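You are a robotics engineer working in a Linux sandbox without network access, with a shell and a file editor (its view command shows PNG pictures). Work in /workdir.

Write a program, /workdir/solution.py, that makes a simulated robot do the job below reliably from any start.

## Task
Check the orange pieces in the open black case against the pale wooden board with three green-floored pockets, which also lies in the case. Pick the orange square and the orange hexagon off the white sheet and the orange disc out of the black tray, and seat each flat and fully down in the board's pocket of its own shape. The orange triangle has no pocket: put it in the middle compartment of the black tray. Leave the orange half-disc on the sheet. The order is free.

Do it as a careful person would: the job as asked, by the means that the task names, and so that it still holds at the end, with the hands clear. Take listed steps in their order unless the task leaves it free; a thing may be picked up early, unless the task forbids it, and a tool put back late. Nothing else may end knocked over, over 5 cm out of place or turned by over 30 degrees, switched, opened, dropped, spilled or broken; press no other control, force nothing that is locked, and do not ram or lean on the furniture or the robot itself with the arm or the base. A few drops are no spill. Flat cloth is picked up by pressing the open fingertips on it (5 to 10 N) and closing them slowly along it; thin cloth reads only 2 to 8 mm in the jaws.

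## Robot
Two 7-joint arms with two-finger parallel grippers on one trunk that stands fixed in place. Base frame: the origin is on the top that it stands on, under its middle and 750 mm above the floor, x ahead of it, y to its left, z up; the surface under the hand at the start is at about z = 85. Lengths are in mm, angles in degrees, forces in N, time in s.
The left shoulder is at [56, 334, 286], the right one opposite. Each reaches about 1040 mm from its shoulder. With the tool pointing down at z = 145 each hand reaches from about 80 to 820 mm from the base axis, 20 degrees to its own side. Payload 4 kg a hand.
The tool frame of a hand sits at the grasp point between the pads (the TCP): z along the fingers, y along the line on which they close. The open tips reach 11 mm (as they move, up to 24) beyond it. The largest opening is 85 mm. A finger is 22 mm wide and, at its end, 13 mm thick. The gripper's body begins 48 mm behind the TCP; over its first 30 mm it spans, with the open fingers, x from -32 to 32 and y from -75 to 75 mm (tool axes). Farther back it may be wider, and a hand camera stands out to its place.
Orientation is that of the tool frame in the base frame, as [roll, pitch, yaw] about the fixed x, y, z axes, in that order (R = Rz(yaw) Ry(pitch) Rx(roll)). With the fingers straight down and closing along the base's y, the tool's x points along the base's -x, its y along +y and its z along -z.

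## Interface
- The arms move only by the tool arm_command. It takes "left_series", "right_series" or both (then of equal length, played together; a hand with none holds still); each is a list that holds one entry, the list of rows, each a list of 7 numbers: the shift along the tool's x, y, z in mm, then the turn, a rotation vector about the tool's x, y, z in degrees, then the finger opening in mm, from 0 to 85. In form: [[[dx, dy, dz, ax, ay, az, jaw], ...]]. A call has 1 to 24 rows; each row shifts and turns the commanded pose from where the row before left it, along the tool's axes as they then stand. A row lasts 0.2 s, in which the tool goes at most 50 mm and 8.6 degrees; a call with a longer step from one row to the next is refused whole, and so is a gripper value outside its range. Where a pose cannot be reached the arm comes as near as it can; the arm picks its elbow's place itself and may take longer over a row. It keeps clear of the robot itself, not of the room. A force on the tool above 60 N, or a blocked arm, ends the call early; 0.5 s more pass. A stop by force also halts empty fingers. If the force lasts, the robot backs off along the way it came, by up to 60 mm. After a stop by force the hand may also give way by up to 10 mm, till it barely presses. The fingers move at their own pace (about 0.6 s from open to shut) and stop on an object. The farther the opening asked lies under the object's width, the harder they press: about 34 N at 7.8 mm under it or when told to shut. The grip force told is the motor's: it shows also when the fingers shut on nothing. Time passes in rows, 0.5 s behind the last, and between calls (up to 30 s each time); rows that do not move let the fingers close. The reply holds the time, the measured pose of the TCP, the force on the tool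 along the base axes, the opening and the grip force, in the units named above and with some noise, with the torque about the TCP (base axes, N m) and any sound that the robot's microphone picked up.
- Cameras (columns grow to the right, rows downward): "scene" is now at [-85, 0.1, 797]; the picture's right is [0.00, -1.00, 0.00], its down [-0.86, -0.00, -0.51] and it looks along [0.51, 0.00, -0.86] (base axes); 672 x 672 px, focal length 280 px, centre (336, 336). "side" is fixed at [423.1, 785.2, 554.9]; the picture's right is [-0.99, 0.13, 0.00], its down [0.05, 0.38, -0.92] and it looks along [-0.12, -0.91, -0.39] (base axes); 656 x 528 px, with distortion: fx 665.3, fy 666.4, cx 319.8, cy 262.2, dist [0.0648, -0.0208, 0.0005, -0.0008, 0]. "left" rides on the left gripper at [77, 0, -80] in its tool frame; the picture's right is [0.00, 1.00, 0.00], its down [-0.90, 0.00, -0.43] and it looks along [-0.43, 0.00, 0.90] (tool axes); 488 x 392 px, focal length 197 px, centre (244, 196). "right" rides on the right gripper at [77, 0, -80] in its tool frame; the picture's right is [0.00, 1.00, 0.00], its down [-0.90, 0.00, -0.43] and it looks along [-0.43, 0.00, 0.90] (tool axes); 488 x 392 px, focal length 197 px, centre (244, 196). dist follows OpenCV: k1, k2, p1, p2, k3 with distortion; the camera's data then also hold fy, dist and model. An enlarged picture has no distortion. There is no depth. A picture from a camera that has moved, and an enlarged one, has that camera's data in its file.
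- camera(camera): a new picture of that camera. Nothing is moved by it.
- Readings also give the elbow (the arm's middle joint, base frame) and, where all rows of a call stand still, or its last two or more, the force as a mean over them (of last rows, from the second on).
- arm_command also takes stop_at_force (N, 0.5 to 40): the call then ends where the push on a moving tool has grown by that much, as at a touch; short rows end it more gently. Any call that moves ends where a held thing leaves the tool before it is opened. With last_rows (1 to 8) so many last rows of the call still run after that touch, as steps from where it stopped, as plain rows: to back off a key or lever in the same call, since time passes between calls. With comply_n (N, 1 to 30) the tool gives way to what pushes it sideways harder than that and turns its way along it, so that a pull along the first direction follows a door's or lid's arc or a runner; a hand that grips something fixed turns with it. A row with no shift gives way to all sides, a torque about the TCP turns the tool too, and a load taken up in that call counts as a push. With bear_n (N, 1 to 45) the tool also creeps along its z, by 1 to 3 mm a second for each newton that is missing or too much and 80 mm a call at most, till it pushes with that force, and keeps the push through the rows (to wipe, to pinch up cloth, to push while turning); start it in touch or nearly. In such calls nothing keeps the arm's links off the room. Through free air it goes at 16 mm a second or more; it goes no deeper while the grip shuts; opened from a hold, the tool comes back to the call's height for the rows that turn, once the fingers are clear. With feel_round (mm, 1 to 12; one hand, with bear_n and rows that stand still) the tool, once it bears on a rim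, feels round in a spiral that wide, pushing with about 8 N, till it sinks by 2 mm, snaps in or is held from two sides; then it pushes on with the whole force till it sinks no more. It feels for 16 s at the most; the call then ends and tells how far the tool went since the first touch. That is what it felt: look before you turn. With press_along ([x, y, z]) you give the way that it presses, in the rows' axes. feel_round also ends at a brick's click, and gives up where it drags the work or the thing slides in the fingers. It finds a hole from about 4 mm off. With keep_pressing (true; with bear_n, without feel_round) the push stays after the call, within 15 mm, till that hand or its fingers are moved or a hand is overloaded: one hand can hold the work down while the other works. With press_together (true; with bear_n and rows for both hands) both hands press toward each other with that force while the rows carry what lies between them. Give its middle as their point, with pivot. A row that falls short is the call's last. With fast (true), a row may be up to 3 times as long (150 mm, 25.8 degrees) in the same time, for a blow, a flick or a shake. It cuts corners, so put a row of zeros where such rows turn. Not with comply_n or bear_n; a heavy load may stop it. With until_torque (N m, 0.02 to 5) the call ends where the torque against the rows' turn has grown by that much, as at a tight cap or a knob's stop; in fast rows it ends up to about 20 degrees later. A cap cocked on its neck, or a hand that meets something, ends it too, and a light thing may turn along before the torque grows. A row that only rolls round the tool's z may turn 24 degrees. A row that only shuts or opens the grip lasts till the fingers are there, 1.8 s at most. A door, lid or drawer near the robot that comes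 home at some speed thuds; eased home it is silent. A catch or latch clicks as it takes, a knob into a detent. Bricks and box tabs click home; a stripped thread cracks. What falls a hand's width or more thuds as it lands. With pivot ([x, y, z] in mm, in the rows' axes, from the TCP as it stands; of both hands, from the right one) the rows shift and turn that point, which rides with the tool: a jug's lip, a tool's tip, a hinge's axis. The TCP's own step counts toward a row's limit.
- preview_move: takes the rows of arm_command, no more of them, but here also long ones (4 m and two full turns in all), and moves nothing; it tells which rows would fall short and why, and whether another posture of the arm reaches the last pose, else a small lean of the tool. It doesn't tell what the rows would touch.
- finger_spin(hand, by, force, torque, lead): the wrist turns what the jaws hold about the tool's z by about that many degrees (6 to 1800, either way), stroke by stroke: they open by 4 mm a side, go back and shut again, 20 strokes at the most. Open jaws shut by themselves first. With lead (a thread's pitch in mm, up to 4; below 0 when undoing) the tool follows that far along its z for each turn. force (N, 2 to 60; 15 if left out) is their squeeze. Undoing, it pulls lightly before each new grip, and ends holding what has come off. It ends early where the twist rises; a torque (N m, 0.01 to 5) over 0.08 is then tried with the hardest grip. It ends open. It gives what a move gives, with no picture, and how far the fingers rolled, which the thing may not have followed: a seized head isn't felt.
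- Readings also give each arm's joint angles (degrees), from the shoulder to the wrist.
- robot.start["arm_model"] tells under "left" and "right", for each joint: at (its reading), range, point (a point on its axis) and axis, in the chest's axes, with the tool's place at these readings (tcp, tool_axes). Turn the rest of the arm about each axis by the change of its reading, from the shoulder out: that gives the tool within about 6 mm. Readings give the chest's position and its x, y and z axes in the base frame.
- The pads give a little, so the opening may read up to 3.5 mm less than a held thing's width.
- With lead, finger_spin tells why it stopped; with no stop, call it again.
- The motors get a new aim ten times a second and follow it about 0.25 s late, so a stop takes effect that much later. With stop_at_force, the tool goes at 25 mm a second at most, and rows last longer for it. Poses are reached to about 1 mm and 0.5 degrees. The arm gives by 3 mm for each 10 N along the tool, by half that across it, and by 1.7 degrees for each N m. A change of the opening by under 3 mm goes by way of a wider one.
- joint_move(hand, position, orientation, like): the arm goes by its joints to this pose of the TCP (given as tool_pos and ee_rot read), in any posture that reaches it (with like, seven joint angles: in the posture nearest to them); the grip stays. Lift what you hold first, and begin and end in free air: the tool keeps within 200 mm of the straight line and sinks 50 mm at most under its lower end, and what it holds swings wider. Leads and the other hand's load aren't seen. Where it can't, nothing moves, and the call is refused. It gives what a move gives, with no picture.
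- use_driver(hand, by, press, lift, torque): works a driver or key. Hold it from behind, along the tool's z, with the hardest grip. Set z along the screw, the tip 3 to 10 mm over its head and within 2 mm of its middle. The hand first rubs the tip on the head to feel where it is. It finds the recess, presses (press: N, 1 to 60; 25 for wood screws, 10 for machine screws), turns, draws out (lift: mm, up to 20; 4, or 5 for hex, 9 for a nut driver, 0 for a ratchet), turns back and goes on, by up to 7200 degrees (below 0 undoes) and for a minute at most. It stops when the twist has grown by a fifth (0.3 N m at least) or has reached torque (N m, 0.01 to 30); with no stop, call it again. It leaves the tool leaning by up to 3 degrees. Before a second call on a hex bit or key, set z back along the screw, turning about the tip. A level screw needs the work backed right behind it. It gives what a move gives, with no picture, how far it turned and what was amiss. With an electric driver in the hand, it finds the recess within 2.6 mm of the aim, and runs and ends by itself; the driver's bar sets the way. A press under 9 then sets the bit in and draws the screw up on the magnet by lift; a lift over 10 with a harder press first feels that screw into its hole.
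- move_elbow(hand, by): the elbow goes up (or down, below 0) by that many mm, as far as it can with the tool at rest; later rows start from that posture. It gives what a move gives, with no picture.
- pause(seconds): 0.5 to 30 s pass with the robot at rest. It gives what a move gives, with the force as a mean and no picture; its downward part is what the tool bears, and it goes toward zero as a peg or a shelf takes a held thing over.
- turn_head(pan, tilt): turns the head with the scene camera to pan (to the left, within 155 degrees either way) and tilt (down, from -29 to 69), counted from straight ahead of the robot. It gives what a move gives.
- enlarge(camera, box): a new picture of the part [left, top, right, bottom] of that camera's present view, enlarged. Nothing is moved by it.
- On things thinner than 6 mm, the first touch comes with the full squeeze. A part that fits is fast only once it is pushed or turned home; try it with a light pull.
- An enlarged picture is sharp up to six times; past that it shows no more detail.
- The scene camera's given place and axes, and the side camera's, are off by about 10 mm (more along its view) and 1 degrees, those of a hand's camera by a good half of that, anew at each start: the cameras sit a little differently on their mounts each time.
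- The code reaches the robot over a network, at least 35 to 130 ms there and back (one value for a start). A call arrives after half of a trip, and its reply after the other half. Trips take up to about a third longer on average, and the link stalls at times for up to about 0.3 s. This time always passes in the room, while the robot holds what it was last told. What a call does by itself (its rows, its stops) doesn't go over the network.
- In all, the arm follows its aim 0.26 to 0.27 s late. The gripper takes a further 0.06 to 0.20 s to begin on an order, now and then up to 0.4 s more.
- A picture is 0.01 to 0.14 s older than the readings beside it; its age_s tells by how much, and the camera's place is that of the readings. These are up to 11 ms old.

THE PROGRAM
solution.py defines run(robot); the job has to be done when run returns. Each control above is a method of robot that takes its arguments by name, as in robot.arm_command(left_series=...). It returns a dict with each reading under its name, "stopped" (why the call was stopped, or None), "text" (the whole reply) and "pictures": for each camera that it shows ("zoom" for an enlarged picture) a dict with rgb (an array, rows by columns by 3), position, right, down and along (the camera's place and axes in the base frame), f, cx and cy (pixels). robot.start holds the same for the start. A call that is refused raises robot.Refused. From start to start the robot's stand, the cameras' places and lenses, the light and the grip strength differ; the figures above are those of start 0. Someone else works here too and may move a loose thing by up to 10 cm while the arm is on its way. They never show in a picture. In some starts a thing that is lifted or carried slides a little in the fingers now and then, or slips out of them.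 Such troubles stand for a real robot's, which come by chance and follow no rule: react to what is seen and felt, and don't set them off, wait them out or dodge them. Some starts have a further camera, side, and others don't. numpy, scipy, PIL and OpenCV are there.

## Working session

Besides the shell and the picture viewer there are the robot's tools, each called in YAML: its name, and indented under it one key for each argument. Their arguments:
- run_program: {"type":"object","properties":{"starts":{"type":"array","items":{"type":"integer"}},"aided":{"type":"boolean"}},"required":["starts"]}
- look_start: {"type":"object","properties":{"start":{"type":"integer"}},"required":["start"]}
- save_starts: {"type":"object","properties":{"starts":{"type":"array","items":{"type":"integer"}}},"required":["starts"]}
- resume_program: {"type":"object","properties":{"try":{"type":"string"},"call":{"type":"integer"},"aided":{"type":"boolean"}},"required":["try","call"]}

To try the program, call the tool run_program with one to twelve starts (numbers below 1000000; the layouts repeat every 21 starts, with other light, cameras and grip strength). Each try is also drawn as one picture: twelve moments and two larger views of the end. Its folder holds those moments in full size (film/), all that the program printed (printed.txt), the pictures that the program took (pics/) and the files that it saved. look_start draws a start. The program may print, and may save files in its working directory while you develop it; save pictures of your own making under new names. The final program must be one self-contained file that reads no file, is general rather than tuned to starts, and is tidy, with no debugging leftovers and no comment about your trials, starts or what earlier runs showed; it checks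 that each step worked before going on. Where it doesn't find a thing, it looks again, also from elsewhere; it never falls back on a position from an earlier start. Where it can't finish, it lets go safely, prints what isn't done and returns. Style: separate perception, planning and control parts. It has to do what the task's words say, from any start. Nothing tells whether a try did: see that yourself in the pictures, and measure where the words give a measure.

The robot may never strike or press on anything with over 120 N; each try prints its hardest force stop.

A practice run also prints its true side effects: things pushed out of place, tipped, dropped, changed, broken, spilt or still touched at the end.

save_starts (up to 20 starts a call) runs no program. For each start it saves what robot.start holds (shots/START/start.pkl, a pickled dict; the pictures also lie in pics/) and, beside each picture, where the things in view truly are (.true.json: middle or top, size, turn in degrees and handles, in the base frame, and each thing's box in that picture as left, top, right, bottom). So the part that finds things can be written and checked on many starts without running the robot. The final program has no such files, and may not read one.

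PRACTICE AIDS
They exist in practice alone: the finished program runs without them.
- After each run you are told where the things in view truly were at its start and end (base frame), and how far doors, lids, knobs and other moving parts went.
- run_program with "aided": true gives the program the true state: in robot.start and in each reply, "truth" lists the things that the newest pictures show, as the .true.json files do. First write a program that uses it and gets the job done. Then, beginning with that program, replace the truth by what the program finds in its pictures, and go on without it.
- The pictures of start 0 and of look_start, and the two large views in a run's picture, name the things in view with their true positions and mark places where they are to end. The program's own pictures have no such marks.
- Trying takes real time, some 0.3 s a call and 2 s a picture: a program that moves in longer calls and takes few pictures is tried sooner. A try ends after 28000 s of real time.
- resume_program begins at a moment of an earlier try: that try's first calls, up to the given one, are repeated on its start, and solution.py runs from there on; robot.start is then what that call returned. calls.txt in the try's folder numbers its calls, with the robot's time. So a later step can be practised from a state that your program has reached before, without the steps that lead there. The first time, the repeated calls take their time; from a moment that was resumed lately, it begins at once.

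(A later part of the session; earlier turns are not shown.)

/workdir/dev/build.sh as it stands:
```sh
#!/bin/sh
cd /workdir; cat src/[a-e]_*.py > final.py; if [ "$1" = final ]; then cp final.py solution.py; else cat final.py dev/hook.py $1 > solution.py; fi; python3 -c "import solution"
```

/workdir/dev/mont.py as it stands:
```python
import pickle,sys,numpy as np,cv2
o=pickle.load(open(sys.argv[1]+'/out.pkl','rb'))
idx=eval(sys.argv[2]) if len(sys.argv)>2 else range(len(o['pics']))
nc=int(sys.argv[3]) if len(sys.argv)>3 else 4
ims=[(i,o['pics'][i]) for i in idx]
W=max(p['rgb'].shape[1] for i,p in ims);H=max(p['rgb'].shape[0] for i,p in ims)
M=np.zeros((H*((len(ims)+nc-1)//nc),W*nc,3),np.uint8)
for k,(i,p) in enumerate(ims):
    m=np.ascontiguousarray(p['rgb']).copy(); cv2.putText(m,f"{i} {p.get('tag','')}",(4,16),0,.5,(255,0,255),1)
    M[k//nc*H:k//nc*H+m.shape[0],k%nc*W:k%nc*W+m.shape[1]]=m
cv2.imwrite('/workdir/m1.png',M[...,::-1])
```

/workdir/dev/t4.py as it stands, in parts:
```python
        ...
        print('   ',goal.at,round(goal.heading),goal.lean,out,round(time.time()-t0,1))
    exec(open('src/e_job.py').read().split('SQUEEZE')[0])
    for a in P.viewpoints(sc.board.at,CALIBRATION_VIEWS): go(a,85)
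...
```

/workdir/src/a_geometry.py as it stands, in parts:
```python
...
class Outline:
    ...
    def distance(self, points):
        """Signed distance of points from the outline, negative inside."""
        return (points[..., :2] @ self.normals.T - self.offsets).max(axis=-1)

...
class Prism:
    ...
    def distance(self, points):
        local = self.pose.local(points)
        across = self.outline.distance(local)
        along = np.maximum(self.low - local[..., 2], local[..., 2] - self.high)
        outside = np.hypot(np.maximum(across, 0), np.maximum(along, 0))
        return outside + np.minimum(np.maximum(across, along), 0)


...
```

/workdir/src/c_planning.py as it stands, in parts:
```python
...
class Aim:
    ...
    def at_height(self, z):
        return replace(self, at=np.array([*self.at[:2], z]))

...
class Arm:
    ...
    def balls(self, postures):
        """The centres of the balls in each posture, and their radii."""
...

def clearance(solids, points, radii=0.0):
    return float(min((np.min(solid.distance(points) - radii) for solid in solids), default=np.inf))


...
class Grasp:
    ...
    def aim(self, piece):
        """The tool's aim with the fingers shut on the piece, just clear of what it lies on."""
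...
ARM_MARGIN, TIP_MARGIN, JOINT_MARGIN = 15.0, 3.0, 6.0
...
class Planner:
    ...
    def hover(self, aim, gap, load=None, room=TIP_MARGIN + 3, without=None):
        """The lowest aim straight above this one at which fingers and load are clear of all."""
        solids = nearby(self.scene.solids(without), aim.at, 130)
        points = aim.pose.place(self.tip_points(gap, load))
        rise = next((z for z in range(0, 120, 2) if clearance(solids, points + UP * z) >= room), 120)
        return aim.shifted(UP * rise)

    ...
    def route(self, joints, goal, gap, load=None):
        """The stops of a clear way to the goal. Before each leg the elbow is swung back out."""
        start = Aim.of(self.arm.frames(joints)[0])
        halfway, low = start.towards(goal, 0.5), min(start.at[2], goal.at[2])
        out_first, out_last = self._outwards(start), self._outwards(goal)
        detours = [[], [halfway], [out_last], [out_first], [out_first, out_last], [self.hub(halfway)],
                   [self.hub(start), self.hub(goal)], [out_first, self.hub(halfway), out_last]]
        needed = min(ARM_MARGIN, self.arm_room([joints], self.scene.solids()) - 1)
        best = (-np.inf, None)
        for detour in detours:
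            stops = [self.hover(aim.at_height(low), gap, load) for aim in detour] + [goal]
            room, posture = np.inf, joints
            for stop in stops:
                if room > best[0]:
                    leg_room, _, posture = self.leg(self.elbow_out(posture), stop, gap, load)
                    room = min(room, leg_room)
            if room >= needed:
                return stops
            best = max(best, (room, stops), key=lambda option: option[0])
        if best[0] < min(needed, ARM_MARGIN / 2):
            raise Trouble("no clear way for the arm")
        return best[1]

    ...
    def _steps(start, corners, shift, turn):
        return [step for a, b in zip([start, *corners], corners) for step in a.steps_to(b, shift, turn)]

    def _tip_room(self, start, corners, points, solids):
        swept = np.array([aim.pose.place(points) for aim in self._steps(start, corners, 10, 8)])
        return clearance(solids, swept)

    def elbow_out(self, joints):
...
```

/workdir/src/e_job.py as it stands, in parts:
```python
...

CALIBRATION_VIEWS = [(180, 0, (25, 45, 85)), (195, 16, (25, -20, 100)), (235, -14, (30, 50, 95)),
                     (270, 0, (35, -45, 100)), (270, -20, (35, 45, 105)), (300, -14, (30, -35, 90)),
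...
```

```bash
cd /workdir && python3 - <<'EOF'
p='src/c_planning.py'; s=open(p).read()
s=s.replace('''def clearance(solids, points, radii=0.0):
    return float(min((np.min(solid.distance(points) - radii) for solid in solids), default=np.inf))
''','''def clearance(solids, points, radii=0.0, enough=60.0):
    """The least distance, up to `enough`, between the solids and one or more sets of points or balls."""
    points = points.reshape(-1, *points.shape[-2:])
    middles = points.mean(axis=1)
    extent = np.max(np.linalg.norm(points - middles[:, None], axis=2) + radii)
    for solid in solids:
        close = solid.distance(middles) - extent < enough
        if close.any():
            enough = min(enough, float(np.min(solid.distance(points[close]) - radii)))
    return enough
''')
s=s.replace("        return clearance(solids, swept)\n","        return clearance(solids, swept, enough=TIP_MARGIN)\n")
s=s.replace("detours = [[], [halfway], [out_last]","detours = [[], [out_last]")
s=s.replace('''            stops = [self.hover(aim.at_height(low), gap, load) for aim in detour] + [goal]
''','''            stops = self._steps(start, [aim.at_height(low) for aim in detour] + [goal], 240, 60)
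            stops = [self.hover(aim, gap, load) for aim in stops[:-1]] + [goal]
''')
open(p,'w').write(s)
p='src/e_job.py'; s=open(p).read()
s=s.replace("[(180, 0, (25, 45, 85)), (195, 16, (25, -20, 100)), (235, -14, (30, 50, 95)),","[(180, 0, (15, -50, 85)), (195, 16, (25, 0, 100)), (235, -12, (30, -45, 95)),")
open(p,'w').write(s)
EOF
python3 dev/t4.py | tail -n +7; dev/build.sh
```

```text
    [294.   70.  179.7] 180 0 [(32, 1, 83), (45, 1, 85), (24, 1, 83), (53, 1, 86)] 0.7
    [275.6  19.1 197.7] 195 16 [(60, 1, 67)] 0.0
    [270.3  86.  181.4] 235 -12 [(51, 1, 95)] 0.1
    [234.   55.  194.7] 270 0 [(60, 1, 56)] 0.1
    [324.   88.8 181.4] 270 -20 [(60, 1, 101)] 0.1
    [223.2  46.6 174.8] 300 -14 [(60, 1, 50)] 0.1
    [271.1  62.3 184.7] 335 0 [(60, 1, 75)] 0.1
    [450.   68.  201.6] 270 -20 [(26, 1, 89), (33, 1, 99)] 0.1
    [618.   70.  230.6] 270 -20 [(51, 1, 86)] 0.1
square
    [431.6  26.  125.5] 237 -20 [(37, 1, 87)] 0.2
    [280.2  90.  128.2] 180 -20.0 [(24, 3, 94)] 0.1
hexagon
    [397.9 -59.4 125.9] 330 -20 [(28, 1, 69), (47, 1, 60), (17, 1, 66)] 0.3
    [277.9 -49.4 128.6] 330 -20.0 [(23, 1, 76)] 0.1
disc
    [619.   67.  148.1] 270 0 [(60, 1, 87), (60, 1, 97), (20, 3, 83)] 2.3
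    [278.   21.7 125.8] 210 -0.0 [(15, 3, 85), (31, 1, 83)] 1.9
triangle
    [506.2  61.1 125.7] 240 -10 [(28, 1, 92), (40, 1, 80)] 1.2
    [614.2   6.1 119.7] 240 -10.0 [(18, 3, 82)] 0.3
    [244.  120.  179.7] 180 0 [(30, 1, 85), (60, 1, 90), (16, 1, 76)] 1.8
    [220.3 136.  181.4] 235 -12 [(41, 1, 69)] 0.1
    [184.  105.  194.7] 270 0 [(60, 1, 48)] 0.1
    [274.  138.8 181.4] 270 -20 [(60, 1, 110)] 0.1
    [221.1 112.3 184.7] 335 0 [(60, 1, 50), (60, 1, 65)] 0.2
    [400.  118.  201.6] 270 -20 [(26, 1, 99), (33, 1, 104)] 0.2
    [568.  120.  230.6] 270 -20 [(51, 1, 85)] 0.1
square
    [381.6  76.  125.5] 237 -20 [(37, 1, 87)] 0.2
    [230.2 140.  128.2] 180 -20.0 [(24, 3, 94)] 0.2
hexagon
    [347.9  -9.4 125.9] 330 -20 [(28, 1, 67), (47, 1, 57), (17, 1, 64)] 0.3
    [227.9   0.6 128.6] 330 -20.0 [(23, 1, 75)] 0.1
disc
    [569.  117.  148.1] 270 0 [(46, 1, 91), (60, 1, 94), (20, 3, 82)] 1.4
    [228.   68.3 125.8] 330 -0.0 [(15, 3, 76), (30, 1, 58)] 1.5
triangle
    [456.2 111.1 125.7] 240 -10 [(39, 3, 76), (29, 1, 101), (22, 1, 98), (31, 3, 78)] 1.3
    [564.2  56.1 119.7] 240 -10.0 [(16, 3, 80)] 0.2
    [244.   70.  179.7] 180 0 [(47, 1, 85), (60, 1, 87), (16, 1, 83)] 0.9
    [225.6  19.1 197.7] 195 16 [(50, 1, 64)] 0.0
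    [220.3  86.  181.4] 235 -12 [(35, 1, 95)] 0.1
    [184.   55.  194.7] 270 0 [(60, 1, 54)] 0.1
    [274.   88.8 181.4] 270 -20 [(60, 1, 103)] 0.1
    [173.2  46.6 174.8] 300 -14 [(60, 1, 45)] 0.1
    [221.1  62.3 184.7] 335 0 [(49, 1, 77)] 0.1
    [400.   68.  201.6] 270 -20 [(26, 1, 93), (33, 1, 102)] 0.1
    [568.   70.  230.6] 270 -20 [(51, 1, 86)] 0.1
square
    [381.6  26.  125.5] 237 -20 [(37, 1, 88)] 0.2
    [230.2  90.  128.2] 180 -20.0 [(24, 3, 95)] 0.1
hexagon
    [347.9 -59.4 125.9] 330 -20 [(28, 1, 67), (47, 1, 59), (17, 1, 66)] 0.5
    [227.9 -49.4 128.6] 330 -20.0 [(23, 1, 76)] 0.2
disc
    [569.   67.  148.1] 270 0 [(56, 1, 88), (60, 1, 92), (20, 3, 84)] 1.9
    [228.   21.7 125.8] 210 -0.0 [(15, 3, 87), (31, 1, 83)] 1.3
triangle
    [456.2  61.1 125.7] 240 -10 [(28, 1, 93), (40, 1, 80)] 1.0
    [564.2   6.1 119.7] 240 -10.0 [(18, 3, 82)] 0.3
```

run_program:
  starts: [0]
  aided: true

```text
start 0: the program ran to its end; ended at 77 s after 39 calls; force stops 0; side effects: none; picture: runs/007_start0/film.png
truly, at the start (base frame, mm): triangle piece middle [510.0, 55.0, 91.0], turned -90.0 degrees; sorting tray middle compartment top [618.0, 2.0, 88.0], turned -90.0 degrees; square piece middle [431.0, 25.0, 91.0], turned -123.0 degrees; shape board square pocket top [279.0, 90.0, 91.0], turned -90.0 degrees; disc piece middle [621.0, 69.0, 92.0], turned -90.0 degrees; shape board disc pocket top [279.0, 20.0, 91.0], turned -90.0 degrees; hexagon piece middle [399.0, -60.0, 91.0], turned -90.0 degrees; shape board hexagon pocket top [279.0, -50.0, 91.0], turned -90.0 degrees; light dimmer middle [472.0, -173.0, 377.0], turned to 0.0 degrees (shut 0.0, open 50.0); dimmer knob middle [489.0, -177.0, 377.0], turned to 180.0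 degrees (shut 0.0, open 270.0); focus ring middle [450.0, 0.0, 526.0], turned to 0.0 degrees (shut -60.0, open 60.0); black supply lead middle [440.0, 326.0, 111.0]; red supply lead middle [435.0, 327.0, 109.0]; barrel plug middle [424.0, 272.0, 91.0], turned -93.0 degrees; ribbon cable middle [471.0, 336.0, 119.0], turned to 0.0 degrees (shut -70.0, open 70.0); ribbon cable middle [478.0, 280.0, 92.0], turned to 0.0 degrees (shut -70.0, open 70.0)
truly, at the end (base frame, mm): triangle piece middle [510.0, 54.0, 91.0], turned -90.0 degrees; sorting tray middle compartment top [618.0, 2.0, 88.0], turned -90.0 degrees; square piece middle [324.0, 74.0, 96.0], turned -167.0 degrees; shape board square pocket top [279.0, 90.0, 91.0], turned -90.0 degrees; disc piece middle [621.0, 69.0, 92.0], turned -90.0 degrees; shape board disc pocket top [279.0, 20.0, 91.0], turned -90.0 degrees; hexagon piece middle [399.0, -60.0, 91.0], turned -90.0 degrees; shape board hexagon pocket top [279.0, -50.0, 91.0], turned -90.0 degrees; wooden shape board middle [279.0, 20.0, 90.0], turned -90.0 degrees; carrying handle middle [219.0, 115.0, 39.0], turned to -0.0 degrees (shut 0.0, open 90.0); right latch lever middle [221.0, -45.0, 72.0], turned to -0.0 degrees (shut 0.0, open 110.0); right latch loop middle [221.0, -45.0, 59.0], turned to 0.0 degrees (shut 0.0, open 170.0); white sheet middle [449.0, 0.0, 87.0], turned -90.0 degrees; left latch lever middle [221.0, 275.0, 72.0], turned to -0.0 degrees (shut 0.0, open 110.0); power switch middle [223.0, -123.0, 55.0], turned to 12.0 degrees (shut -12.0, open 12.0); barrel plug middle [424.0, 272.0, 91.0], turned -93.0 degrees
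truly, parts that move: light dimmer turns from 0 (shut) to 50 (open) degrees: 0 at the start, 0 to 0 on the way, 0 at the end; dimmer knob turns from 0 (shut) to 270 (open) degrees: 180 at the start, 180 to 180 on the way, 180 at the end; focus ring turns from -60 (shut) to 60 (open) degrees: 0 at the start, 0 to 0 on the way, 0 at the end; ribbon cable turns from -70 (shut) to 70 (open) degrees: 0 at the start, 0 to 0 on the way, 0 at the end; ribbon cable turns from -70 (shut) to 70 (open) degrees: 0 at the start, 0 to 0 on the way, 0 at the end; ribbon cable turns from -70 (shut) to 70 (open) degrees: -0 at the start, -0 to -0 on the way, -0 at the end; ribbon cable turns from -70 (shut) to 70 (open) degrees: 0 at the start, 0 to 0 on the way, 0 at the end; carrying handle turns from 0 (shut) to 90 (open) degrees: -0 at the start, -0 to -0 on the way, -0 at the end
44  -5.18  88.  ] -0.13834587483665375 0.5
   leg [301.5  80.  179.7] 180 0 21
   leg [283.09  29.09 197.72] 195 16 60
   leg [277.8   96.03 181.39] 235 -12 52
   leg [241.5  65.  194.7] 270 0 60
   leg [331.5  98.8 181.4] 270 -20 60
   leg [230.75  56.56 174.77] 300 -14 60
   leg [278.63  72.29 184.7 ] 335 0 60
cal [-0.58  2.22  5.67 -0.22  0.38 -0.36 -0.06] [279.64  19.38  94.44] 0.020003561091962437 [1.   1.   1.   0.93 1.   0.98 1.  ]
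   leg [364.46  67.26 195.74] 303 -10 27
   leg [450.44  62.78 206.61] 270 -20 38
sheet [450.46  -0.82  88.01] 0.19110104547839799 0.868421052631579
hexagon [400.27 -60.91  91.65] [400.54 -60.32  93.01] -0.026179494195388977 1.0
half-disc [489.06 -25.3   88.26] [487.85 -24.39  93.01] 127.0145509030591 1.0
square [431.57  24.32  89.32] [431.93  24.24  93.  ] 57.11289411053032 1.0
triangle [510.36  59.05  91.64] [510.03  58.77  93.01] 90.25238655665638 0.8958333333333334
   leg [618.46  67.69 230.62] 270 -20 51
tray [618.46   0.44 117.01] 0.5244343788117314 0.6964671611785889
half-disc [487.2  -25.41  89.91] [488.89 -24.67  93.01] 127.07074673533415 0.9523809523809523
square [432.64  23.78  92.85] [432.77  23.77  93.01] 57.121927116212625 0.7083333333333334
triangle [509.48  59.1   89.4 ] [511.13  58.66  93.01] 90.39808015065292 1.0
disc [621.94  67.9   92.63] [621.91  67.44  94.01] 1.9014733653643558 1.0
square 237.20630257855373 -20 0 10
   leg [433.41  24.75 125.55] 237 -20 37
  piece square [431.91  24.42  92.99] 57.129796177632905 0.08298742984001191 1.0
  settled [-0.39 -0.37 -4.32]
  touch True [-0.61 -0.2   2.3 ] 50.9
  floor 87.98006471503032 level 113.62704451041925 113.5 [-0.51 -0.4  -0.  ]
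  gap 41.2 [0.4, -0.5, -0.5] 33.0
  piece square [432.61  23.54 104.71] 56.984587207949055 0.5808365335518724 1.0
  gap 41.2 [-5.08 -0.81 20.19]
   leg [281.75  90.19 128.15] 180 -20 25
Traceback (most recent call last):
  File "solution.py", line 1329, in run
    try: _run(rec)
         ~~~~^^^^^
  File "solution.py", line 1300, in run
    job.put()
    ~~~~~~~^^
  File "solution.py", line 1273, in put
    self.travel(above)
    ~~~~~~~~~~~^^^^^^^
  File "solution.py", line 1197, in travel
    hand.follow(corners)
    ~~~~~~~~~~~^^^^^^^^^
  File "solution.py", line 1113, in follow
    raise Trouble(f"the {self.name} arm was stopped: {stopped}")
<run_path>.Trouble: the left arm was stopped: stopped in row 19 (left hand): the held thing left the tool; the commanded pose is now the measured one
cpu 12 time 77.3 calls 39 pics 12
```

```bash
cd /workdir && python3 dev/mont.py runs/007_start0 "[8,9,10,11]" 4; python3 -c "
import pickle
o=pickle.load(open('runs/007_start0/out.pkl','rb'))
for l in o['log'][-9:]:
    if 'left_tool_pos' in l: print(l['call'],l['tag'][-30:],l['time'],l['left_tool_pos'],l['left_ee_rot'],l['left_force'],l['left_finger_gap'],l['left_gripper_force'],len(l['kw'].get('left_series',[[]])[0]))
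print(o['log'][-1]['text'][:900])
print([t for t in o['pics'][-1]['truth'] if 'square p' in t['name']])
"; ls runs/007_start0/film
```

```text
arm_command pick/travel/follow 64.0 [432.9, 24.2, 125.8] [179.9, -19.9, -122.5] [0.4, -0.2, -0.9] 50.9 0.0 12
arm_command pick/settle/follow 65.8 [433.0, 25.9, 117.8] [-179.9, -20.4, -123.1] [0.3, -0.6, 0.4] 50.9 0.2 5
arm_command pick/touch_down/shift 68.0 [433.2, 25.7, 111.2] [-179.9, -20.3, -123.1] [0.4, 0.3, 0.5] 50.9 0.2 9
arm_command pick/shift 68.9 [433.1, 25.9, 113.5] [-179.9, -20.3, -123.1] [-0.3, -1.4, -0.3] 50.9 0.0 1
arm_command pick/grip 70.8 [433.0, 25.9, 113.5] [-179.9, -20.3, -123.1] [0.4, -0.5, -0.5] 41.2 33.0 1
arm_command pick/follow 72.7 [433.1, 25.9, 125.4] [-179.8, -20.3, -123.1] [0.3, -0.5, 0.8] 41.2 33.3 6
arm_command put/travel/follow 77.3 [282.4, 90.6, 126.9] [-179.9, -20.1, 179.7] [0.1, 0.1, 0.1] 33.0 0.1 21
time: 77.3
left_tool_pos: [282.4, 90.6, 126.9]
left_ee_rot: [-179.9, -20.1, 179.7]
left_force: [0.1, 0.1, 0.1]
left_torque: [0.0, 0.02, 0.01]
left_finger_gap: 33.0
left_gripper_force: 0.1
left_joint angles: [-6.7, 79.3, -101.9, 109.1, 56.4, 92.2, 74.2]
left_elbow: [466.3, 390.0, 369.6]
right_tool_pos: [312.1, -385.8, 391.1]
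right_ee_rot: [-180.0, 0.0, 180.0]
right_force: [-0.4, -0.4, 0.9]
right_torque: [-0.01, 0.0, 0.02]
right_finger_gap: 85.1
right_gripper_force: 0.1
right_joint angles: [51.1, -15.2, 47.3, 99.3, 11.2, 91.2, 175.4]
right_elbow: [-0.4, -417.4, 695.1]
left joints allow a turn about the tool's z of: [110.0, -360.0]
chest position: [-0.1, 0.1, 286.0]
chest axes: [[1.0, 0.0, 0.0], [0.0, 1.0, 0.0], [0.0, 0.0, 1.0]]
head pan, tilt: [0.1, 59.4]
stopped in row 19 (left hand): the held thing left the tool; the commanded pose is now the measured one
[{'name': 'square piece', 'centre': [432.0, 24.0, 103.0], 'size': [41.0, 41.0, 5.0], 'yaw': -123.0, 'tilt': 0, 'foot_top_z': [100.0, 105.0]}, {'name': 'shape board square pocket', 'top': [279.0, 90.0, 91.0], 'size': [45.0, 45.0], 'yaw': -90.0}]
00_0s.png
01_6s.png
02_12s.png
03_17s.png
04_25s.png
05_31s.png
06_47s.png
07_53s.png
08_61s.png
09_66s.png
10_73s.png
11_77s.png
```

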